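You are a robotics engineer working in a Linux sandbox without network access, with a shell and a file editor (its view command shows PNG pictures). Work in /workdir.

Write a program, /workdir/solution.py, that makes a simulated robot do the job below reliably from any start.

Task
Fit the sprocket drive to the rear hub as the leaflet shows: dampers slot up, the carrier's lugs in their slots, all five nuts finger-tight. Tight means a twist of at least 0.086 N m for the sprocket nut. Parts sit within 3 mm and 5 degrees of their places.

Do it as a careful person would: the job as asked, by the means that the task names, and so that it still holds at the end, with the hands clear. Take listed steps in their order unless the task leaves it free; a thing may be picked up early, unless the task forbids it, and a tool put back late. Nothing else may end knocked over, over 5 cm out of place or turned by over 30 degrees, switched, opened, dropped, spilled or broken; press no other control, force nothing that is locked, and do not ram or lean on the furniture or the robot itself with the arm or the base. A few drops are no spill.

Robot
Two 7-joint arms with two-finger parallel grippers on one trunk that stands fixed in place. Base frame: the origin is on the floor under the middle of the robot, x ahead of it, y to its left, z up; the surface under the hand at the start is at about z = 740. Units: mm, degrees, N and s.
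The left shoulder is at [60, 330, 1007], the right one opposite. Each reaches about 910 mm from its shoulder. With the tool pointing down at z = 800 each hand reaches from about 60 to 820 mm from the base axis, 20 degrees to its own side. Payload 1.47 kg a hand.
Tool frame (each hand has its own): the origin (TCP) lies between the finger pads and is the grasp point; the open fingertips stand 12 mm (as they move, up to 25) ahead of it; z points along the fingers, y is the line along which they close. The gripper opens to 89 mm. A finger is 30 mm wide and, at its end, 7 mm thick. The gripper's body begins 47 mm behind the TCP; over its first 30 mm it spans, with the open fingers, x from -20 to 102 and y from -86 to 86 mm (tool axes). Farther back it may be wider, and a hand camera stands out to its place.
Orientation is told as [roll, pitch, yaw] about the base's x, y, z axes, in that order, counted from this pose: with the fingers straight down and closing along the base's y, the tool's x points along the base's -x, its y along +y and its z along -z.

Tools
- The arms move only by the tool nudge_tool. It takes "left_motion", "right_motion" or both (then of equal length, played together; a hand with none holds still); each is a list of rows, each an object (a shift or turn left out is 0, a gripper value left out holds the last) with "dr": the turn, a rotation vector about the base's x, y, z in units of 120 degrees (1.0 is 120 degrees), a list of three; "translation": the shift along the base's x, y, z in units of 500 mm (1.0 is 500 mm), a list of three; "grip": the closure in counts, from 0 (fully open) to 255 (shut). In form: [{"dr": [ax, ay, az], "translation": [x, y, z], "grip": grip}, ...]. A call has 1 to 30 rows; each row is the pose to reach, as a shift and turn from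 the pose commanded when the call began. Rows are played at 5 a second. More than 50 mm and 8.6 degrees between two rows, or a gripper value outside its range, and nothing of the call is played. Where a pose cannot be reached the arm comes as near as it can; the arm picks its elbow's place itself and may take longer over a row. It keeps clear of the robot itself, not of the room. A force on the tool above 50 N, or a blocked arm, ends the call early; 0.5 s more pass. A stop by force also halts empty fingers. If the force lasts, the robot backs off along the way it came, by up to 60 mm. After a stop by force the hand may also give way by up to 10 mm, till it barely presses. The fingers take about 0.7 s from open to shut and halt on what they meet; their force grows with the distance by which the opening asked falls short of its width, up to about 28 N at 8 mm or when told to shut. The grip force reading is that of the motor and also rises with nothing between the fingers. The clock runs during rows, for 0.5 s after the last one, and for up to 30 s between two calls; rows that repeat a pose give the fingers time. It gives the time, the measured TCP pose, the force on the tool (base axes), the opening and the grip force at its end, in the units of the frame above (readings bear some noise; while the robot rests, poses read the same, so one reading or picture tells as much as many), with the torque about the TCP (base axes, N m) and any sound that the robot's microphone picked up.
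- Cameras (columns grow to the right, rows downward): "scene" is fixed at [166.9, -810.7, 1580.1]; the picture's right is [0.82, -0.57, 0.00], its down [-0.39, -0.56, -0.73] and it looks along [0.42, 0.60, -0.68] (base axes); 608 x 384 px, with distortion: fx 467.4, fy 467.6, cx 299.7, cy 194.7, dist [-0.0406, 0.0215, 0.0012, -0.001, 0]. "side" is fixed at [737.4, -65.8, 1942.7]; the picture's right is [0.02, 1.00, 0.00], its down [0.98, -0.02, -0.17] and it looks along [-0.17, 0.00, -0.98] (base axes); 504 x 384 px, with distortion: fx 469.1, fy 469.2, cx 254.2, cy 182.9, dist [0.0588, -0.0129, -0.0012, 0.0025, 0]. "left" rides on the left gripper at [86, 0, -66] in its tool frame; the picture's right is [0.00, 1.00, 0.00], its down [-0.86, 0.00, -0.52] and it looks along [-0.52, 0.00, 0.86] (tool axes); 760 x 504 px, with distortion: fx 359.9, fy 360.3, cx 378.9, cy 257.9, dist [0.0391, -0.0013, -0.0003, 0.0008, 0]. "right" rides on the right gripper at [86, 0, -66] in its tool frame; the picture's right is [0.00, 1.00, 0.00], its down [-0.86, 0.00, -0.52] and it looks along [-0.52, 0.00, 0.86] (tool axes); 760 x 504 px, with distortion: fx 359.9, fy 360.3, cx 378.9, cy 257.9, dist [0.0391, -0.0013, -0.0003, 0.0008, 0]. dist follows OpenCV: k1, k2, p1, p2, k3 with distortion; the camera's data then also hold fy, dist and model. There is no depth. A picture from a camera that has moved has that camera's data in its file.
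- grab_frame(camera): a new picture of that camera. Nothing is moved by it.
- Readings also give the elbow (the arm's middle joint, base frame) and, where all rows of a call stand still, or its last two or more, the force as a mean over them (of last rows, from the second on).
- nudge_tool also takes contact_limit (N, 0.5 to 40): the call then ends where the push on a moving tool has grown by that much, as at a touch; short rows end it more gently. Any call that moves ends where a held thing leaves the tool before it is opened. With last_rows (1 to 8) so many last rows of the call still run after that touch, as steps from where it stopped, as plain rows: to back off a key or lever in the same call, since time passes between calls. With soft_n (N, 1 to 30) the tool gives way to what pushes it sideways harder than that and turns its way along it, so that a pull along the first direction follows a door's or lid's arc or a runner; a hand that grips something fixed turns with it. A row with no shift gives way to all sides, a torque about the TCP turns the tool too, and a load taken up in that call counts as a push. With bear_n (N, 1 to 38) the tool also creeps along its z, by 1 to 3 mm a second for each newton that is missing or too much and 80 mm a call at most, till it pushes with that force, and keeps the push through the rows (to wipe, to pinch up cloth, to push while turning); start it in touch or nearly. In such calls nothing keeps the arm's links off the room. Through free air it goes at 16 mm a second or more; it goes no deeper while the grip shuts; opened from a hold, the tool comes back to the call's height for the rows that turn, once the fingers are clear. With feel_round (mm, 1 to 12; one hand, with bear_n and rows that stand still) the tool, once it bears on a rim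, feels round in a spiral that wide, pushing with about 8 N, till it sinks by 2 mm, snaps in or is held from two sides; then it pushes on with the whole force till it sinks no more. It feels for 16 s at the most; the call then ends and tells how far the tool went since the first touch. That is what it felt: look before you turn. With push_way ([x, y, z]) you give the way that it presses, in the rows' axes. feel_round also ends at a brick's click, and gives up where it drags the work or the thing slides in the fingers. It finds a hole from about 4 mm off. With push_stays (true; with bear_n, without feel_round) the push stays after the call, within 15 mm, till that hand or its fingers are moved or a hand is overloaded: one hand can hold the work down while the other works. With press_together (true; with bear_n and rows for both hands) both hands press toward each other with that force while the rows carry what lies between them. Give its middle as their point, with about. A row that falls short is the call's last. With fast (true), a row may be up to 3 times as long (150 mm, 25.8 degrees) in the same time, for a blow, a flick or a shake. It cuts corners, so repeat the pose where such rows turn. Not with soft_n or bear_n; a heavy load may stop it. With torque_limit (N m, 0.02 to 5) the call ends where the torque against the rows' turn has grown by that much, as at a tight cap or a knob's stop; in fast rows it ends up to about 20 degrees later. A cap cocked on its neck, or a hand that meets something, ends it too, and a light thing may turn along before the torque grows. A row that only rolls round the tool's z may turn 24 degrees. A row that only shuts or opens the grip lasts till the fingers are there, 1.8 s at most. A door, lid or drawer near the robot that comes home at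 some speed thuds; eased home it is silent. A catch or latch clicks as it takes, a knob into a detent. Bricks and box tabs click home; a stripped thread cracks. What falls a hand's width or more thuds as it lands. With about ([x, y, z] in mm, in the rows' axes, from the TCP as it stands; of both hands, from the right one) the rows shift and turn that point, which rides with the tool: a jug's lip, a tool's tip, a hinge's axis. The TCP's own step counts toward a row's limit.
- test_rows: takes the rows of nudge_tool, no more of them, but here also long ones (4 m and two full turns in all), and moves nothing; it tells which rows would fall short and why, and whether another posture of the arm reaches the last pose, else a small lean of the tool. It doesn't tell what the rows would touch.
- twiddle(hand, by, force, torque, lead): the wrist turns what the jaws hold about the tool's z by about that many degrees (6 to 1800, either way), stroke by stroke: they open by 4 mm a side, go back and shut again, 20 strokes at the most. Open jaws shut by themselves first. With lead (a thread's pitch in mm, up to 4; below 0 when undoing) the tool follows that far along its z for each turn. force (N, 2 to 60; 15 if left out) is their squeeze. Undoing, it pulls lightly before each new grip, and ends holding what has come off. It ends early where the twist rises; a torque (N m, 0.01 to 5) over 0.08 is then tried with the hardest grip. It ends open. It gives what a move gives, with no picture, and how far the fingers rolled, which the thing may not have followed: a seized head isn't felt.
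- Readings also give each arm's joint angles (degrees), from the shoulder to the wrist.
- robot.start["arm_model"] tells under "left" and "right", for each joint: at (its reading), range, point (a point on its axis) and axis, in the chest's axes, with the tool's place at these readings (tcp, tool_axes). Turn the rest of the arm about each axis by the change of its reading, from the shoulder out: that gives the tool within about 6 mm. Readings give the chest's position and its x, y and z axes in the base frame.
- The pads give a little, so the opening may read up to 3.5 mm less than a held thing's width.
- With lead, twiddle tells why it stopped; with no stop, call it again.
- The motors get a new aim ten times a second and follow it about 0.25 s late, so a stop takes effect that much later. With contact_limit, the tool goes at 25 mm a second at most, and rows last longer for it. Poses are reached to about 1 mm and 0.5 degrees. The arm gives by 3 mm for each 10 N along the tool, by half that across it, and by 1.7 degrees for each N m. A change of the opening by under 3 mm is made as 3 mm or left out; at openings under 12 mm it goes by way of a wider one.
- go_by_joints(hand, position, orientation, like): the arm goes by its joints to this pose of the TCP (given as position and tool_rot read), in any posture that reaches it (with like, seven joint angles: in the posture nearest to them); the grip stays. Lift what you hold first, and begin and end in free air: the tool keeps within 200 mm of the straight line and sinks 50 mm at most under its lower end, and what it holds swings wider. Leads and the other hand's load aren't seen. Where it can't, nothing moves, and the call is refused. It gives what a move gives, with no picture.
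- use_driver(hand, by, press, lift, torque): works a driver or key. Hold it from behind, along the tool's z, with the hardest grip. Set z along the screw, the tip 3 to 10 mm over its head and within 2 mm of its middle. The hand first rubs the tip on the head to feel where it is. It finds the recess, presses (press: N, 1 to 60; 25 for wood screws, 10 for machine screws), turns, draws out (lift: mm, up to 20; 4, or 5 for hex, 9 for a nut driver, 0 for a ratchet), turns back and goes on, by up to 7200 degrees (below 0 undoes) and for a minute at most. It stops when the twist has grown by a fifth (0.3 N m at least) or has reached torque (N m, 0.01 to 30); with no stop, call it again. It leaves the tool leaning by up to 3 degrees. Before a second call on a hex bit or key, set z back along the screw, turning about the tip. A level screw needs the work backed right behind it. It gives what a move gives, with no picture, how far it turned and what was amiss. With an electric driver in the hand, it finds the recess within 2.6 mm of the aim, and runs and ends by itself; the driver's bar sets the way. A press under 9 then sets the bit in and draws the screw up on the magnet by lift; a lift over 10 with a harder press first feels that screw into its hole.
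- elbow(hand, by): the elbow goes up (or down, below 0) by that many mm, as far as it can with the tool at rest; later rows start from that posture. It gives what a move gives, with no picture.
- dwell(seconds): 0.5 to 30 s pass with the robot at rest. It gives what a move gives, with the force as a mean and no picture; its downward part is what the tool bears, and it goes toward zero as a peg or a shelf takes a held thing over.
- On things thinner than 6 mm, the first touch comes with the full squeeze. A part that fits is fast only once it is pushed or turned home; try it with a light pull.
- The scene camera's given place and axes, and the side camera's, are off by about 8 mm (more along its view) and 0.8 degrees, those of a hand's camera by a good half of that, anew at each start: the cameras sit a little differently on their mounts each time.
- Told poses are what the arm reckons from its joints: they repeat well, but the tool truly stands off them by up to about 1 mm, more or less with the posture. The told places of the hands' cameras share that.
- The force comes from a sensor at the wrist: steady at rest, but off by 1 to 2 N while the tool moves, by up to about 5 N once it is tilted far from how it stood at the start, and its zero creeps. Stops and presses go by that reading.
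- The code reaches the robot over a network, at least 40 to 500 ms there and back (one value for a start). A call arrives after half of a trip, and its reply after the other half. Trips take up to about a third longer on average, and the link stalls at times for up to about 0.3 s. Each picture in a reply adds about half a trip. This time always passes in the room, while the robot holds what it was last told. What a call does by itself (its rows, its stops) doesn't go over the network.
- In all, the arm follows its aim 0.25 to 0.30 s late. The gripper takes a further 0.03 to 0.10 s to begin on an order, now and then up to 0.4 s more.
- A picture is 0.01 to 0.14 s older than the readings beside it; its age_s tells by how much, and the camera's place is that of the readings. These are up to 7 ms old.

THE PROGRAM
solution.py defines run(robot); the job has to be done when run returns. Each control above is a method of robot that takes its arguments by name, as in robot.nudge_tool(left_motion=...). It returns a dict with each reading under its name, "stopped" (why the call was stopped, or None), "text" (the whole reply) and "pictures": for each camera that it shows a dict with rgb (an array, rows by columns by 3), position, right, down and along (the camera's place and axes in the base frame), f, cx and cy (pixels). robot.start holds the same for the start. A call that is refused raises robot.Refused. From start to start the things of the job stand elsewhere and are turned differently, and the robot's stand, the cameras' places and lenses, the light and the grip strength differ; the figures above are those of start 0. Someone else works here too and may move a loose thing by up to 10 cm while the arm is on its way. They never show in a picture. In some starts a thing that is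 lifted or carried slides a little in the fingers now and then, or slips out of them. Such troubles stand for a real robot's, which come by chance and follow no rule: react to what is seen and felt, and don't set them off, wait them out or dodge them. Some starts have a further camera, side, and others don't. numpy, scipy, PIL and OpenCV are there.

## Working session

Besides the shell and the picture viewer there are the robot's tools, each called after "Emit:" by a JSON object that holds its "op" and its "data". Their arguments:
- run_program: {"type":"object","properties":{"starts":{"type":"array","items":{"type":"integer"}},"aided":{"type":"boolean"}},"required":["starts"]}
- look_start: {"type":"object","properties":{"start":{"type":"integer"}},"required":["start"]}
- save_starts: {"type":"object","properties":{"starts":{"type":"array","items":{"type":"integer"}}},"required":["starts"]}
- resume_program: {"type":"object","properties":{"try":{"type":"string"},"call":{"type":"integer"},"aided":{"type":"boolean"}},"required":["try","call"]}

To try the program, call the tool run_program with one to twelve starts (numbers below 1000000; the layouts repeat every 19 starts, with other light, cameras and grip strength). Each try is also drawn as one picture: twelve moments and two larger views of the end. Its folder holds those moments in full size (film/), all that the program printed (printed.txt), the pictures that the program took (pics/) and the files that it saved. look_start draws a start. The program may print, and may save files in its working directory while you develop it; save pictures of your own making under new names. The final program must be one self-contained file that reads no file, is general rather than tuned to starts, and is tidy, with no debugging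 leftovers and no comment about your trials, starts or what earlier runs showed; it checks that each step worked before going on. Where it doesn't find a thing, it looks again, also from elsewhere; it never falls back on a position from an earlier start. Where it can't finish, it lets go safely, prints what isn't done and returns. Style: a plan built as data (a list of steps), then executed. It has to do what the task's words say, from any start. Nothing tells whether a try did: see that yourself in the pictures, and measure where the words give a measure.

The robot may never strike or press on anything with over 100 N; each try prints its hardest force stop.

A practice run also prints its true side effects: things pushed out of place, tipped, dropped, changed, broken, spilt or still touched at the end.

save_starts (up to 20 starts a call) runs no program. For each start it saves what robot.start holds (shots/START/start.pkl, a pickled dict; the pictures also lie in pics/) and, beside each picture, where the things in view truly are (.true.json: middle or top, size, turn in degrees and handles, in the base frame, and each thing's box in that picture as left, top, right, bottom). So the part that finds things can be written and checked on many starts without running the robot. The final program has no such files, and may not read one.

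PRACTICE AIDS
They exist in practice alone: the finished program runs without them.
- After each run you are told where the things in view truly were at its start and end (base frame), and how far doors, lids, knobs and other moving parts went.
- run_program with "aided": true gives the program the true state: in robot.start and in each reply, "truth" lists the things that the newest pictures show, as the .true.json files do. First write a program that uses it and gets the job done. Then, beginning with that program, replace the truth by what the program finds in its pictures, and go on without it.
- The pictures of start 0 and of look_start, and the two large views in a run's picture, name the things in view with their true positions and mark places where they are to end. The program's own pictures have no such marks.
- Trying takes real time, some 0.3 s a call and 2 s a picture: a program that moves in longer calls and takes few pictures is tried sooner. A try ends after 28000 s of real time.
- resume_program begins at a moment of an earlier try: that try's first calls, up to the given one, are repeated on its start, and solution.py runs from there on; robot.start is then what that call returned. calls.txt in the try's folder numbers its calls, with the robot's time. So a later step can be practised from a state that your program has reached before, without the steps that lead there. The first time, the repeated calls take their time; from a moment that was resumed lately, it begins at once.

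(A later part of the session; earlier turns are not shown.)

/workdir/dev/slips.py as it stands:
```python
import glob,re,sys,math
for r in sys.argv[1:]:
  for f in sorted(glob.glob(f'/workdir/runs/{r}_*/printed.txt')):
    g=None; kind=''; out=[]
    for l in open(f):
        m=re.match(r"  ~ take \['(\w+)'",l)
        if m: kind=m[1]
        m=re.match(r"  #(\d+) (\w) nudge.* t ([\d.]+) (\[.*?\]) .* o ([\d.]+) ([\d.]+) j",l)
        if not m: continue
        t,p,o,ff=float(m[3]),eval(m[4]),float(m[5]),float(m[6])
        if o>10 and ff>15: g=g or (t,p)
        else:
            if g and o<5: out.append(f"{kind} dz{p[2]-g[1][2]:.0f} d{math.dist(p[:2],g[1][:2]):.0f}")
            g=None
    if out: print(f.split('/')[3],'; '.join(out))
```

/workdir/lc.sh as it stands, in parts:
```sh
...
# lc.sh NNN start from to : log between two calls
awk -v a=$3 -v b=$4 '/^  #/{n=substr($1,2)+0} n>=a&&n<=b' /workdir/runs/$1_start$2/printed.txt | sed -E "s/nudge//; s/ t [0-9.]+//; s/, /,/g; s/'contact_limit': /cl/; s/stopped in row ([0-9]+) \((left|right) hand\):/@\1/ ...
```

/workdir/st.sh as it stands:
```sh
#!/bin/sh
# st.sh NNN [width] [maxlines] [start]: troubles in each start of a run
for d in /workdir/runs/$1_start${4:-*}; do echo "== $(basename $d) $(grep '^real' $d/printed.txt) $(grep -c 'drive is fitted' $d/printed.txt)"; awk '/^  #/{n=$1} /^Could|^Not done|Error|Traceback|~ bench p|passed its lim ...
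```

Emit:
{"op": "run_program", "data": {"starts": [133,136,137,138,140,141,143,144,146,148,149,151]}}

```text
start 133: the program ran to its end; ended at 1713 s after 610 calls; force stops 0; side effects: none; picture: runs/027_start133/film.png
truly, at the start (base frame, mm): rubber damper middle [447.0, 242.0, 751.0], turned 113.0 degrees; rubber damper middle [451.0, 151.0, 751.0], turned -92.0 degrees; rubber damper middle [655.0, 258.0, 751.0], turned -179.0 degrees; rubber damper middle [551.0, 337.0, 751.0], turned -41.0 degrees; rubber damper middle [541.0, 259.0, 751.0], turned -76.0 degrees; sprocket carrier middle [625.0, 77.0, 760.0], turned -126.0 degrees; rear sprocket middle [608.0, -431.0, 761.0], turned -90.0 degrees; axle collar middle [722.0, -159.0, 748.0], turned -2.0 degrees; sprocket nut middle [703.0, -283.0, 746.0], turned -107.0 degrees; sprocket nut middle [631.0, -292.0, 746.0], turned 172.0 degrees; sprocket nut middle [673.0, -568.0, 746.0], turned 71.0 degrees; sprocket nut middle [417.0, -267.0, 746.0], turned 62.0 degrees; sprocket nut middle [578.0, -296.0, 746.0], turned 179.0 degrees; sprocket rest middle [608.0, -431.0, 749.0], turned -90.0 degrees
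truly, at the end (base frame, mm): rubber damper middle [627.0, -112.0, 844.0], turned 54.0 degrees; rubber damper middle [600.0, -197.0, 844.0], turned -89.0 degrees; rubber damper middle [572.0, -112.0, 844.0], turned 127.0 degrees; rubber damper middle [645.0, -164.0, 844.0], turned -17.0 degrees; rubber damper middle [555.0, -165.0, 844.0], turned -162.0 degrees; sprocket carrier middle [600.0, -150.0, 860.0], turned -162.0 degrees; rear sprocket middle [600.0, -150.0, 866.0], turned -90.0 degrees; axle collar middle [600.0, -150.0, 888.0], turned 46.0 degrees; sprocket nut middle [600.0, -95.0, 875.0], turned -161.0 degrees; sprocket nut middle [632.0, -195.0, 875.0], turned -64.0 degrees; sprocket nut middle [568.0, -195.0, 875.0], turned -42.0 degrees; sprocket nut middle [652.0, -133.0, 875.0], turned 66.0 degrees; sprocket nut middle [548.0, -133.0, 875.0], turned -57.0 degrees; sprocket rest middle [607.0, -432.0, 749.0], turned -90.0 degrees

start 136: the program ran to its end; ended at 1986 s after 783 calls; force stops 1, the hardest at 50 N; side effects: none; picture: runs/027_start136/film.png
truly, at the start (base frame, mm): rubber damper middle [638.0, 282.0, 751.0], turned 86.0 degrees; rubber damper middle [728.0, 397.0, 751.0], turned 125.0 degrees; rubber damper middle [463.0, 214.0, 751.0], turned 46.0 degrees; rubber damper middle [563.0, 290.0, 751.0], turned -180.0 degrees; rubber damper middle [490.0, 90.0, 751.0], turned 17.0 degrees; sprocket carrier middle [658.0, 164.0, 760.0], turned 87.0 degrees; rear sprocket middle [647.0, -313.0, 761.0], turned -87.0 degrees; axle collar middle [749.0, -64.0, 748.0], turned -21.0 degrees; sprocket nut middle [457.0, -310.0, 746.0], turned -88.0 degrees; sprocket nut middle [395.0, -21.0, 746.0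], turned -116.0 degrees; sprocket nut middle [746.0, -172.0, 746.0], turned -60.0 degrees; sprocket nut middle [409.0, -359.0, 746.0], turned -180.0 degrees; sprocket nut middle [439.0, -169.0, 746.0], turned 92.0 degrees
truly, at the end (base frame, mm): rubber damper middle [627.0, -12.0, 844.0], turned 54.0 degrees; rubber damper middle [645.0, -64.0, 844.0], turned -17.0 degrees; rubber damper middle [572.0, -12.0, 844.0], turned 127.0 degrees; rubber damper middle [555.0, -65.0, 844.0], turned -162.0 degrees; rubber damper middle [601.0, -98.0, 844.0], turned -90.0 degrees; sprocket carrier middle [600.0, -50.0, 860.0], turned 55.0 degrees; rear sprocket middle [601.0, -50.0, 866.0], turned -89.0 degrees; axle collar middle [430.0, -240.0, 748.0], turned 40.0 degrees; sprocket nut middle [576.0, -170.0, 746.0], turned -87.0 degrees; sprocket nut middle [548.0, -34.0, 875.0], turned -161.0 degrees; sprocket nut middle [568.0, -95.0, 875.0], turned 75.0 degrees; sprocket nut middle [633.0, -94.0, 875.0], turned 116.0 degrees; sprocket nut middle [652.0, -33.0, 875.0], turned 12.0 degrees

start 137: the program ran to its end; ended at 1978 s after 799 calls; force stops 0; side effects: none; picture: runs/027_start137/film.png
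truly, at the start (base frame, mm): rubber damper middle [330.0, 311.0, 751.0], turned -97.0 degrees; rubber damper middle [602.0, 445.0, 751.0], turned -159.0 degrees; rubber damper middle [319.0, 138.0, 751.0], turned -37.0 degrees; rubber damper middle [418.0, 429.0, 751.0], turned 135.0 degrees; rubber damper middle [405.0, 556.0, 751.0], turned 135.0 degrees; sprocket carrier middle [469.0, 278.0, 760.0], turned 79.0 degrees; rear sprocket middle [488.0, -213.0, 761.0], turned -86.0 degrees; axle collar middle [278.0, 23.0, 748.0], turned -149.0 degrees; sprocket nut middle [464.0, -374.0, 746.0], turned -154.0 degrees; sprocket nut middle [318.0, -153.0, 746.0], turned 7.0 degrees; sprocket nut middle [332.0, -349.0, 746.0], turned 78.0 degrees; sprocket nut middle [297.0, -413.0, 746.0], turned 131.0 degrees; sprocket nut middle [358.0, -404.0, 746.0], turned -90.0 degrees; sprocket rest middle [488.0, -213.0, 749.0], turned -86.0 degrees
truly, at the end (base frame, mm): rubber damper middle [405.0, -15.0, 844.0], turned -162.0 degrees; rubber damper middle [422.0, 38.0, 844.0], turned 127.0 degrees; rubber damper middle [479.0, 38.0, 844.0], turned 54.0 degrees; rubber damper middle [495.0, -14.0, 844.0], turned -18.0 degrees; rubber damper middle [451.0, -48.0, 844.0], turned -90.0 degrees; sprocket carrier middle [450.0, 0.0, 860.0], turned 54.0 degrees; rear sprocket middle [485.0, -62.0, 865.0], turned -22.0 degrees; axle collar middle [278.0, 23.0, 748.0], turned -149.0 degrees; sprocket nut middle [464.0, -374.0, 746.0], turned -154.0 degrees; sprocket nut middle [318.0, -153.0, 746.0], turned 7.0 degrees; sprocket nut middle [332.0, -349.0, 746.0], turned 78.0 degrees; sprocket nut middle [297.0, -413.0, 746.0], turned 131.0 degrees; sprocket nut middle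 [358.0, -404.0, 746.0], turned -90.0 degrees

start 138: the program ran to its end; ended at 1531 s after 515 calls; force stops 0; side effects: none; picture: runs/027_start138/film.png
truly, at the start (base frame, mm): rubber damper middle [367.0, 394.0, 751.0], turned 66.0 degrees; rubber damper middle [470.0, 370.0, 751.0], turned -83.0 degrees; rubber damper middle [303.0, 307.0, 751.0], turned 6.0 degrees; rubber damper middle [386.0, 274.0, 751.0], turned 179.0 degrees; rubber damper middle [433.0, 185.0, 751.0], turned 176.0 degrees; sprocket carrier middle [581.0, 192.0, 760.0], turned 11.0 degrees; rear sprocket middle [535.0, -267.0, 761.0], turned -89.0 degrees; axle collar middle [463.0, 108.0, 748.0], turned 54.0 degrees; sprocket nut middle [322.0, 18.0, 746.0], turned -25.0 degrees; sprocket nut middle [310.0, -149.0, 746.0], turned 59.0 degrees; sprocket nut middle [429.0, -251.0, 746.0], turned 76.0 degrees; sprocket nut middle [384.0, -262.0, 746.0], turned -174.0 degrees; sprocket nut middle [439.0, -415.0, 746.0], turned 119.0 degrees; sprocket rest middle [535.0, -267.0, 749.0], turned -89.0 degrees
truly, at the end (base frame, mm): rubber damper middle [545.0, -64.0, 844.0], turned -17.0 degrees; rubber damper middle [500.0, -97.0, 844.0], turned -89.0 degrees; rubber damper middle [528.0, -11.0, 844.0], turned 55.0 degrees; rubber damper middle [472.0, -12.0, 844.0], turned 127.0 degrees; rubber damper middle [455.0, -65.0, 844.0], turned -162.0 degrees; sprocket carrier middle [500.0, -50.0, 860.0], turned -18.0 degrees; rear sprocket middle [500.0, -50.0, 866.0], turned -18.0 degrees; axle collar middle [500.0, -50.0, 888.0], turned 13.0 degrees; sprocket nut middle [468.0, -94.0, 875.0], turned -49.0 degrees; sprocket nut middle [552.0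, -33.0, 875.0], turned 9.0 degrees; sprocket nut middle [500.0, 5.0, 875.0], turned 141.0 degrees; sprocket nut middle [447.0, -33.0, 875.0], turned -149.0 degrees; sprocket nut middle [532.0, -94.0, 875.0], turned 144.0 degrees

start 140: the program ran to its end; ended at 1647 s after 541 calls; force stops 0; side effects: none; picture: runs/027_start140/film.png
truly, at the start (base frame, mm): rubber damper middle [438.0, 409.0, 751.0], turned -113.0 degrees; rubber damper middle [454.0, 714.0, 751.0], turned -42.0 degrees; rubber damper middle [383.0, 310.0, 751.0], turned -133.0 degrees; rubber damper middle [510.0, 543.0, 751.0], turned 91.0 degrees; rubber damper middle [634.0, 576.0, 751.0], turned 21.0 degrees; sprocket carrier middle [643.0, 426.0, 760.0], turned -173.0 degrees; rear sprocket middle [581.0, -114.0, 761.0], turned -103.0 degrees; axle collar middle [371.0, 669.0, 748.0], turned 48.0 degrees; sprocket nut middle [415.0, 153.0, 746.0], turned -11.0 degrees; sprocket nut middle [400.0, -147.0, 746.0], turned -128.0 degrees; sprocket nut middle [702.0, 146.0, 746.0], turned 13.0 degrees; sprocket nut middle [380.0, 56.0, 746.0], turned 62.0 degrees; sprocket nut middle [407.0, -286.0, 746.0], turned 88.0 degrees; sprocket rest middle [581.0, -114.0, 749.0], turned -103.0 degrees
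truly, at the end (base frame, mm): rubber damper middle [505.0, 185.0, 844.0], turned -162.0 degrees; rubber damper middle [550.0, 153.0, 844.0], turned -90.0 degrees; rubber damper middle [595.0, 185.0, 844.0], turned -18.0 degrees; rubber damper middle [578.0, 238.0, 844.0], turned 54.0 degrees; rubber damper middle [522.0, 238.0, 844.0], turned 126.0 degrees; sprocket carrier middle [550.0, 200.0, 860.0], turned -162.0 degrees; rear sprocket middle [550.0, 200.0, 866.0], turned -90.0 degrees; axle collar middle [550.0, 200.0, 888.0], turned -24.0 degrees; sprocket nut middle [550.0, 255.0, 875.0], turned 111.0 degrees; sprocket nut middle [498.0, 217.0, 875.0], turned -89.0 degrees; sprocket nut middle [518.0, 156.0, 875.0], turned -47.0 degrees; sprocket nut middle [602.0, 217.0, 875.0], turned 100.0 degrees; sprocket nut middle [582.0, 155.0, 875.0], turned 87.0 degrees

start 141: the program ran to its end; ended at 2149 s after 696 calls; force stops 1, the hardest at 52 N; side effects: none; picture: runs/027_start141/film.png
truly, at the start (base frame, mm): rubber damper middle [342.0, 581.0, 751.0], turned -177.0 degrees; rubber damper middle [349.0, 675.0, 751.0], turned -60.0 degrees; rubber damper middle [284.0, 220.0, 751.0], turned 52.0 degrees; rubber damper middle [618.0, 514.0, 751.0], turned -87.0 degrees; rubber damper middle [257.0, 602.0, 751.0], turned -23.0 degrees; sprocket carrier middle [434.0, 444.0, 760.0], turned -7.0 degrees; rear sprocket middle [499.0, -120.0, 761.0], turned -93.0 degrees; axle collar middle [287.0, 298.0, 748.0], turned 174.0 degrees; sprocket nut middle [282.0, -270.0, 746.0], turned 35.0 degrees; sprocket nut middle [317.0, 86.0, 746.0], turned 121.0 degrees; sprocket nut middle [494.0, 56.0, 746.0], turned 48.0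 degrees; sprocket nut middle [589.0, 122.0, 746.0], turned 59.0 degrees; sprocket nut middle [270.0, -75.0, 746.0], turned -157.0 degrees
truly, at the end (base frame, mm): rubber damper middle [477.0, 239.0, 844.0], turned 54.0 degrees; rubber damper middle [495.0, 186.0, 844.0], turned -19.0 degrees; rubber damper middle [451.0, 152.0, 844.0], turned -89.0 degrees; rubber damper middle [405.0, 185.0, 844.0], turned -162.0 degrees; rubber damper middle [422.0, 238.0, 844.0], turned 127.0 degrees; sprocket carrier middle [450.0, 200.0, 860.0], turned -18.0 degrees; rear sprocket middle [451.0, 200.0, 866.0], turned -162.0 degrees; axle collar middle [450.0, 200.0, 888.0], turned -83.0 degrees; sprocket nut middle [398.0, 217.0, 875.0], turned 91.0 degrees; sprocket nut middle [418.0, 155.0, 875.0], turned 133.0 degrees; sprocket nut middle [482.0, 156.0, 875.0], turned 85.0 degrees; sprocket nut middle [450.0, 255.0, 875.0], turned 52.0 degrees; sprocket nut middle [502.0, 217.0, 875.0], turned -141.0 degrees

start 143: the program ran to its end; ended at 1870 s after 696 calls; force stops 0; side effects: none; picture: runs/027_start143/film.png
truly, at the start (base frame, mm): rubber damper middle [750.0, 491.0, 751.0], turned -88.0 degrees; rubber damper middle [536.0, 575.0, 751.0], turned 98.0 degrees; rubber damper middle [469.0, 312.0, 751.0], turned 1.0 degrees; rubber damper middle [400.0, 429.0, 751.0], turned 49.0 degrees; rubber damper middle [535.0, 469.0, 751.0], turned 39.0 degrees; sprocket carrier middle [609.0, 276.0, 760.0], turned -96.0 degrees; rear sprocket middle [584.0, -241.0, 761.0], turned -87.0 degrees; axle collar middle [373.0, 93.0, 748.0], turned -80.0 degrees; sprocket nut middle [385.0, 9.0, 746.0], turned 69.0 degrees; sprocket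 nut middle [504.0, -126.0, 746.0], turned -172.0 degrees; sprocket nut middle [356.0, -140.0, 746.0], turned -43.0 degrees; sprocket nut middle [379.0, -296.0, 746.0], turned 93.0 degrees; sprocket nut middle [358.0, -93.0, 746.0], turned -19.0 degrees
truly, at the end (base frame, mm): rubber damper middle [505.0, 35.0, 844.0], turned -162.0 degrees; rubber damper middle [550.0, 3.0, 844.0], turned -89.0 degrees; rubber damper middle [577.0, 88.0, 844.0], turned 54.0 degrees; rubber damper middle [522.0, 88.0, 844.0], turned 126.0 degrees; rubber damper middle [595.0, 36.0, 844.0], turned -18.0 degrees; sprocket carrier middle [550.0, 50.0, 860.0], turned -90.0 degrees; rear sprocket middle [550.0, 50.0, 866.0], turned -18.0 degrees; axle collar middle [550.0, 50.0, 888.0], turned -63.0 degrees; sprocket nut middle [498.0, 67.0, 875.0], turned 153.0 degrees; sprocket nut middle [550.0, 105.0, 875.0], turned 141.0 degrees; sprocket nut middle [602.0, 67.0, 875.0], turned -39.0 degrees; sprocket nut middle [582.0, 5.0, 875.0], turned 146.0 degrees; sprocket nut middle [518.0, 5.0, 875.0], turned -44.0 degrees

start 144: the program ran to its end; ended at 1627 s after 498 calls; force stops 0; side effects: none; picture: runs/027_start144/film.png
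truly, at the start (base frame, mm): rubber damper middle [308.0, 314.0, 751.0], turned 45.0 degrees; rubber damper middle [456.0, 511.0, 751.0], turned 93.0 degrees; rubber damper middle [347.0, 206.0, 751.0], turned -159.0 degrees; rubber damper middle [353.0, 455.0, 751.0], turned 68.0 degrees; rubber damper middle [411.0, 680.0, 751.0], turned -44.0 degrees; sprocket carrier middle [517.0, 369.0, 760.0], turned 24.0 degrees; rear sprocket middle [533.0, -138.0, 761.0], turned -89.0 degrees; axle collar middle [666.0, 259.0, 748.0], turned -97.0 degrees; sprocket nut middle [416.0, -36.0, 746.0], turned 107.0 degrees; sprocket nut middle [314.0, 101.0, 746.0], turned -109.0 degrees; sprocket nut middle [443.0, -301.0, 746.0], turned 144.0 degrees; sprocket nut middle [649.0, 32.0, 746.0], turned -158.0 degrees; sprocket nut middle [317.0, -14.0, 746.0], turned 102.0 degrees
truly, at the end (base frame, mm): rubber damper middle [528.0, 188.0, 844.0], turned 54.0 degrees; rubber damper middle [545.0, 136.0, 844.0], turned -19.0 degrees; rubber damper middle [455.0, 135.0, 844.0], turned -161.0 degrees; rubber damper middle [472.0, 188.0, 844.0], turned 127.0 degrees; rubber damper middle [500.0, 103.0, 844.0], turned -89.0 degrees; sprocket carrier middle [500.0, 150.0, 860.0], turned -18.0 degrees; rear sprocket middle [500.0, 150.0, 866.0], turned -18.0 degrees; axle collar middle [501.0, 150.0, 888.0], turned -49.0 degrees; sprocket nut middle [552.0, 167.0, 875.0], turned 97.0 degrees; sprocket nut middle [467.0, 106.0, 875.0], turned -105.0 degrees; sprocket nut middle [532.0, 105.0, 875.0], turned 145.0 degrees; sprocket nut middle [500.0, 205.0, 875.0], turned -101.0 degrees; sprocket nut middle [448.0, 167.0, 875.0], turned 92.0 degrees

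start 146: the program ran to its end; ended at 1705 s after 547 calls; force stops 0; side effects: none; picture: runs/027_start146/film.png
truly, at the start (base frame, mm): rubber damper middle [417.0, 520.0, 751.0], turned -157.0 degrees; rubber damper middle [322.0, 199.0, 751.0], turned 152.0 degrees; rubber damper middle [290.0, 378.0, 751.0], turned 149.0 degrees; rubber damper middle [562.0, 477.0, 751.0], turned -167.0 degrees; rubber damper middle [330.0, 495.0, 751.0], turned 34.0 degrees; sprocket carrier middle [456.0, 318.0, 760.0], turned 81.0 degrees; rear sprocket middle [498.0, -256.0, 761.0], turned -94.0 degrees; axle collar middle [255.0, -69.0, 748.0], turned 73.0 degrees; sprocket nut middle [499.0, -91.0, 746.0], turned -123.0 degrees; sprocket nut middle [293.0, 89.0, 746.0], turned -142.0 degrees; sprocket nut middle [250.0, -205.0, 746.0], turned -17.0 degrees; sprocket nut middle [463.0, -442.0, 746.0], turned 61.0 degrees; sprocket nut middle [371.0, -107.0, 746.0], turned -177.0 degrees; sprocket rest middle [498.0, -256.0, 749.0], turned -94.0 degrees
truly, at the end (base frame, mm): rubber damper middle [405.0, 35.0, 844.0], turned -161.0 degrees; rubber damper middle [478.0, 88.0, 844.0], turned 54.0 degrees; rubber damper middle [422.0, 88.0, 844.0], turned 127.0 degrees; rubber damper middle [495.0, 36.0, 844.0], turned -18.0 degrees; sprocket carrier middle [450.0, 50.0, 860.0], turned 54.0 degrees; rear sprocket middle [450.0, 50.0, 866.0], turned -18.0 degrees; axle collar middle [450.0, 50.0, 888.0], turned 60.0 degrees; sprocket nut middle [502.0, 67.0, 875.0], turned -144.0 degrees; sprocket nut middle [482.0, 5.0, 875.0], turned -93.0 degrees; sprocket nut middle [450.0, 105.0, 875.0], turned -13.0 degrees; sprocket nut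 middle [418.0, 5.0, 875.0], turned 103.0 degrees; sprocket nut middle [398.0, 67.0, 875.0], turned -148.0 degrees

start 148: the program ran to its end; ended at 1542 s after 533 calls; force stops 0; side effects: none; picture: runs/027_start148/film.png
truly, at the start (base frame, mm): rubber damper middle [517.0, 434.0, 751.0], turned -2.0 degrees; rubber damper middle [451.0, 173.0, 751.0], turned 89.0 degrees; rubber damper middle [286.0, 61.0, 751.0], turned -143.0 degrees; rubber damper middle [592.0, 484.0, 751.0], turned -60.0 degrees; rubber damper middle [380.0, 531.0, 751.0], turned -15.0 degrees; sprocket carrier middle [517.0, 298.0, 760.0], turned -100.0 degrees; rear sprocket middle [485.0, -230.0, 761.0], turned -90.0 degrees; axle collar middle [590.0, 122.0, 748.0], turned -167.0 degrees; sprocket nut middle [545.0, -107.0, 746.0], turned -18.0 degrees; sprocket nut middle [388.0, -363.0, 746.0], turned 92.0 degrees; sprocket nut middle [334.0, -118.0, 746.0], turned 65.0 degrees; sprocket nut middle [316.0, -203.0, 746.0], turned 164.0 degrees; sprocket nut middle [273.0, -382.0, 746.0], turned -134.0 degrees
truly, at the end (base frame, mm): rubber damper middle [405.0, 35.0, 844.0], turned -161.0 degrees; rubber damper middle [422.0, 88.0, 844.0], turned 126.0 degrees; rubber damper middle [450.0, 3.0, 844.0], turned -91.0 degrees; sprocket carrier middle [450.0, 50.0, 860.0], turned -162.0 degrees; rear sprocket middle [449.0, 50.0, 866.0], turned -18.0 degrees; axle collar middle [450.0, 50.0, 888.0], turned 62.0 degrees; sprocket nut middle [502.0, 67.0, 875.0], turned -53.0 degrees; sprocket nut middle [450.0, 105.0, 875.0], turned 168.0 degrees; sprocket nut middle [397.0, 67.0, 875.0], turned -29.0 degrees; sprocket nut middle [482.0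, 5.0, 875.0], turned 145.0 degrees; sprocket nut middle [417.0, 5.0, 875.0], turned -78.0 degrees

start 149: the program ran to its end; ended at 1639 s after 574 calls; force stops 1, the hardest at 50 N; side effects: none; picture: runs/027_start149/film.png
truly, at the start (base frame, mm): rubber damper middle [406.0, 384.0, 751.0], turned 164.0 degrees; rubber damper middle [523.0, 216.0, 751.0], turned 103.0 degrees; rubber damper middle [290.0, 85.0, 751.0], turned 179.0 degrees; rubber damper middle [592.0, 409.0, 751.0], turned 175.0 degrees; rubber damper middle [529.0, 556.0, 751.0], turned 121.0 degrees; sprocket carrier middle [353.0, 246.0, 760.0], turned -98.0 degrees; rear sprocket middle [507.0, -195.0, 761.0], turned -98.0 degrees; axle collar middle [330.0, 14.0, 748.0], turned 79.0 degrees; sprocket nut middle [292.0, -82.0, 746.0], turned 121.0 degrees; sprocket nut middle [399.0, -381.0, 746.0], turned 44.0 degrees; sprocket nut middle [341.0, -146.0, 746.0], turned 25.0 degrees; sprocket nut middle [285.0, -268.0, 746.0], turned 37.0 degrees; sprocket nut middle [354.0, -82.0, 746.0], turned -13.0 degrees; sprocket rest middle [507.0, -195.0, 749.0], turned -98.0 degrees
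truly, at the end (base frame, mm): rubber damper middle [405.0, 35.0, 844.0], turned -161.0 degrees; rubber damper middle [450.0, 3.0, 844.0], turned -90.0 degrees; rubber damper middle [495.0, 36.0, 844.0], turned -17.0 degrees; sprocket carrier middle [450.0, 50.0, 860.0], turned -162.0 degrees; rear sprocket middle [450.0, 50.0, 866.0], turned -18.0 degrees; axle collar middle [451.0, 50.0, 888.0], turned -173.0 degrees; sprocket nut middle [418.0, 5.0, 875.0], turned 103.0 degrees; sprocket nut middle [450.0, 105.0, 875.0], turned 109.0 degrees; sprocket nut middle [502.0, 67.0, 875.0], turned 96.0 degrees; sprocket nut middle [398.0, 67.0, 875.0], turned 32.0 degrees; sprocket nut middle [482.0, 6.0, 875.0], turned -34.0 degrees

start 151: the program ran to its end; ended at 1689 s after 515 calls; force stops 0; side effects: none; picture: runs/027_start151/film.png
truly, at the start (base frame, mm): rubber damper middle [408.0, 495.0, 751.0], turned -152.0 degrees; rubber damper middle [248.0, 162.0, 751.0], turned 17.0 degrees; rubber damper middle [504.0, 425.0, 751.0], turned -105.0 degrees; rubber damper middle [560.0, 562.0, 751.0], turned 2.0 degrees; rubber damper middle [362.0, 272.0, 751.0], turned 13.0 degrees; sprocket carrier middle [524.0, 288.0, 760.0], turned -9.0 degrees; rear sprocket middle [507.0, -227.0, 761.0], turned -90.0 degrees; axle collar middle [287.0, 422.0, 748.0], turned 118.0 degrees; sprocket nut middle [444.0, -82.0, 746.0], turned 115.0 degrees; sprocket nut middle [286.0, -414.0, 746.0], turned 165.0 degrees; sprocket nut middle [355.0, -66.0, 746.0], turned 4.0 degrees; sprocket nut middle [313.0, 120.0, 746.0], turned 138.0 degrees; sprocket nut middle [300.0, -63.0, 746.0], turned -111.0 degrees
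truly, at the end (base frame, mm): rubber damper middle [422.0, 138.0, 844.0], turned 127.0 degrees; rubber damper middle [478.0, 139.0, 844.0], turned 54.0 degrees; rubber damper middle [405.0, 85.0, 844.0], turned -161.0 degrees; rubber damper middle [450.0, 53.0, 844.0], turned -89.0 degrees; rubber damper middle [495.0, 86.0, 844.0], turned -17.0 degrees; sprocket carrier middle [450.0, 100.0, 860.0], turned -18.0 degrees; rear sprocket middle [450.0, 100.0, 866.0], turned -18.0 degrees; axle collar middle [450.0, 100.0, 888.0], turned 77.0 degrees; sprocket nut middle [417.0, 56.0, 875.0], turned 134.0 degrees; sprocket nut middle [449.0, 155.0, 875.0], turned -131.0 degrees; sprocket nut middle [397.0, 117.0, 875.0], turned -27.0 degrees; sprocket nut middle [502.0, 117.0, 875.0], turned -141.0 degrees; sprocket nut middle [482.0, 56.0, 875.0], turned -155.0 degrees
```

```bash
cd /workdir; grep -h "is tight" runs/027_*/printed.txt | awk '{print $5}' | sort -n | awk '{a[NR]=$1} END{print NR" nuts, torque",a[1],a[int(NR/2)],a[NR]}'; grep -c "~ wrench" runs/027_*/printed.txt | cut -d: -f2 | tr '\n' ' '; echo; ./st.sh 027 110 9 | sed 's/ real [0-9]* sim [0-9.]*//'; cd dev; python3 slips.py 027
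```

```text
50 nuts, torque 0.20 0.23 0.29
5 0 0 5 5 5 5 5 5 5 5 5 
== 027_start133 1
#416 p64 new [(nut,[476,-221,740],0,.8)]
== 027_start136 0
#226   #226 l passed its limit at 50
#427 ! the nut got away.
#436 p70 new [(nut,[576,-169,740],0,.75)]
#442 p73 => (nut,[577,-169,740],0,.81)
#453 ! the nut got away.
#462 p78 new [(nut,[454,-307,740],0,.77)]
#468 p81 => (nut,[454,-307,740],0,.8)
#519 ! no nut lay where a hand can take it.
#548 ! no nut lay where a hand can take it.
== 027_start137 0
#221 p34 new [(damper,[346,574,740],0,.68)]
#299 ! the sprocket got away.
#404 ! no sprocket lay where a hand can take it.
#453 ! no sprocket lay where a hand can take it.
#502 ! no sprocket lay where a hand can take it.
#551 ! no sprocket lay where a hand can take it.
#600 ! no sprocket lay where a hand can take it.
#649 ! no sprocket lay where a hand can take it.
#698 ! no sprocket lay where a hand can take it.
== 027_start138 1
#348 p54 new [(nut,[429,-250,740],0,.81)]
== 027_start140 1
#369 p58 new [(nut,[350,-4,740],0,.76)]
== 027_start141 1
#77 ! the nut got away.
#86 p26 new [(nut,[576,87,740],0,.81)]
#92 p29 => (nut,[576,87,740],0,.83)
#95 move left nut [317,86,737] tilt 1 lean 1 w 19.6 -> [310,30,740] tilt 0 lean 1 cost 15
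#101 ! the nut got away.
#110 p34 new [(nut,[287,37,740],0,.8)]
#116 p37 => (nut,[287,37,740],0,.85)
#137 p42 new [(nut,[552,30,740],0,.81)]
#143 p45 => (nut,[552,30,740],0,.81)
== 027_start143 1
#63 ! the nut got away.
#72 p24 new [(nut,[382,154,749],94,.75)]
#78 p27 => (nut,[382,154,749],94,.75)
#88 move left nut [382,154,749] tilt 94 lean 9 w 19.6 -> [368,243,748] tilt 40 lean 54 cost 26
#106 p33 new [(nut,[366,252,740],0,.8)]
#112 p36 => (nut,[366,252,740],0,.72)
#323 ! the carrier got away.
#332 p56 new [(carrier,[605,267,740],0,.85)]
#338 p59 => (carrier,[605,267,740],0,.81)
== 027_start144 1
== 027_start146 1
== 027_start148 1
== 027_start149 1
#249 p38 new [(damper,[301,17,740],0,.8)]
#462   #462 r passed its limit at 50
#465 ! the nut has shifted in the fingers.
== 027_start151 1
#65 p22 new [(nut,[305,212,740],0,.75)]
027_start136 nut dz150 d222; nut dz54 d118
027_start137 sprocket dz158 d175
027_start141 nut dz28 d53; sprocket dz71 d100; nut dz68 d138; nut dz74 d322; collar dz109 d41
027_start143 nut dz29 d129; carrier dz49 d22; nut dz67 d84
```

```bash
cd /workdir && awk '/^STEP \[8\]/{t++} t==1' runs/027_start137/printed.txt | grep -v " pic" | sed -E 's/ t [0-9.]+//; s/, /,/g; s/nudge//' | cut -c1-210 | sed -n 4,13p; for s in 136 141 149; do echo $s; grep -B2 "passed its limit" runs/027_start$s/printed.txt | sed -E 's/ t [0-9.]+//; s/, /,/g; s/nudge//; s/the force on.*//' | cut -c1-190; done
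```

```text
  #290 r   [461.7,-182.5,984.3] [-0.1,-0.1,-139.8] F [-0.1,-0.2,-0.4] M [0.02,-0.03,-0.01] o 88.9 0.0 j 7 
  ~ move right sprocket [488.0,-213.0,758.0] tilt 0 lean 0 w 37.2 -> [450.0,0.0,879.0] tilt 0 lean 0 cost 9
  #293 r   [461.9,-182.6,985.3] [-0.1,-0.1,-139.8] F [-0.1,-0.2,-0.6] M [0.02,-0.01,0.0] o 50.8 0.0 j 7 
  #294 r   [461.0,-181.3,815.7] [-0.1,-0.1,-139.8] F [0.0,-0.4,-0.1] M [0.05,-0.01,-0.01] o 50.8 0.0 j 13 
  ~ take ['sprocket'] p44 [488.4,-212.5,758.0] 130.2 d [0.5,0.3,0.0,-0.0,-0.0,-0.1] fit 0.79
  #296 r  {'contact_limit': 6} [462.1,-180.9,780.0] [-0.1,-0.1,-139.8] F [0.4,-0.2,-0.1] M [0.04,0.06,-0.01] o 50.8 0.0 j 16 
  #297 r   [462.0,-181.6,780.3] [0.3,0.3,-139.8] F [-0.5,-1.0,0.3] M [-0.1,0.0,-0.05] o 37.2 27.7 j 16 
  #298 r   [461.9,-181.4,795.5] [-0.1,0.2,-139.7] F [-0.1,0.0,-4.5] M [0.12,0.09,-0.01] o 37.2 27.7 j 14 
  #299 r   [404.7,-16.1,937.8] [0.0,-0.1,-72.1] F [-0.2,0.0,-0.7] M [-0.02,-0.05,-0.01] o 0.0 22.6 j -35 stopped in row 18 (right hand): the held thing left the tool; the commanded pose is now the measured one
Could not lower the sprocket over the studs: the sprocket got away.
136
  #224 l   [556.6,-66.6,886.2] [0.1,-0.9,-161.9] F [-0.1,0.4,20.0] M [0.02,-0.05,0.01] o 20.3 1.4 j 65 
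  #225 l   [556.7,-66.9,885.6] [0.2,-0.9,-161.9] F [-1.1,1.3,23.6] M [0.07,0.1,0.03] o 20.8 1.9 j 65 
  #226 l   [556.6,-66.3,880.3] [0.0,-1.1,-161.8] F [-1.7,1.0,2.1] M [-0.02,-0.01,0.01] o 19.2 0.1 j 65 stopped in row 1 (left hand): 
141
  #325 l   [496.1,186.0,878.7] [-0.2,0.0,161.8] F [-6.5,1.3,19.8] M [0.12,-0.11,0.03] o 20.0 1.5 j 8 
  #326 l   [496.1,186.0,878.5] [-0.1,0.0,161.8] F [-7.4,1.2,24.8] M [0.09,-0.02,0.01] o 20.4 0.9 j 8 
  #327 l   [495.9,185.8,879.2] [-0.1,-0.1,161.7] F [-2.5,-0.4,3.4] M [0.11,-0.09,0.01] o 19.6 0.1 j 7 stopped in row 1 (left hand): 
149
  ~ take ['nut'] p77 [399.4,-381.3,740.0] -167.2 d [-0.7,0.2,-0.0,0.0,0.0,13.6] fit 0.82
  #461 r  {'contact_limit': 6} [399.8,-381.6,766.7] [-0.1,-0.2,-167.2] F [0.0,-0.1,0.2] M [0.01,-0.02,0.01] o 32.7 0.1 j -20 
  #462 r   [399.7,-381.4,767.0] [-0.2,-0.2,-167.2] F [0.1,-0.3,-0.1] M [0.03,-0.01,0.01] o 17.1 27.6 j -20 stopped in row 1 (right hand): 
```

```bash
cd /workdir && ls && wc -l src/*.py
```

```text
__pycache__
dev
e.py
ed.py
lc.sh
lg.sh
mk.sh
pics
runs
shots
solution.py
src
src_018
src_019
src_021
src_027
st.sh
start0
summ.py
v
  117 src/a_geometry.py
   61 src/b_shapes.py
  163 src/c_parts.py
  223 src/d_views.py
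  164 src/e_finding.py
  225 src/f_arms.py
  271 src/g_bench.py
  208 src/h_handling.py
  245 src/i_steps.py
   43 src/j_plan.py
 1720 total
```

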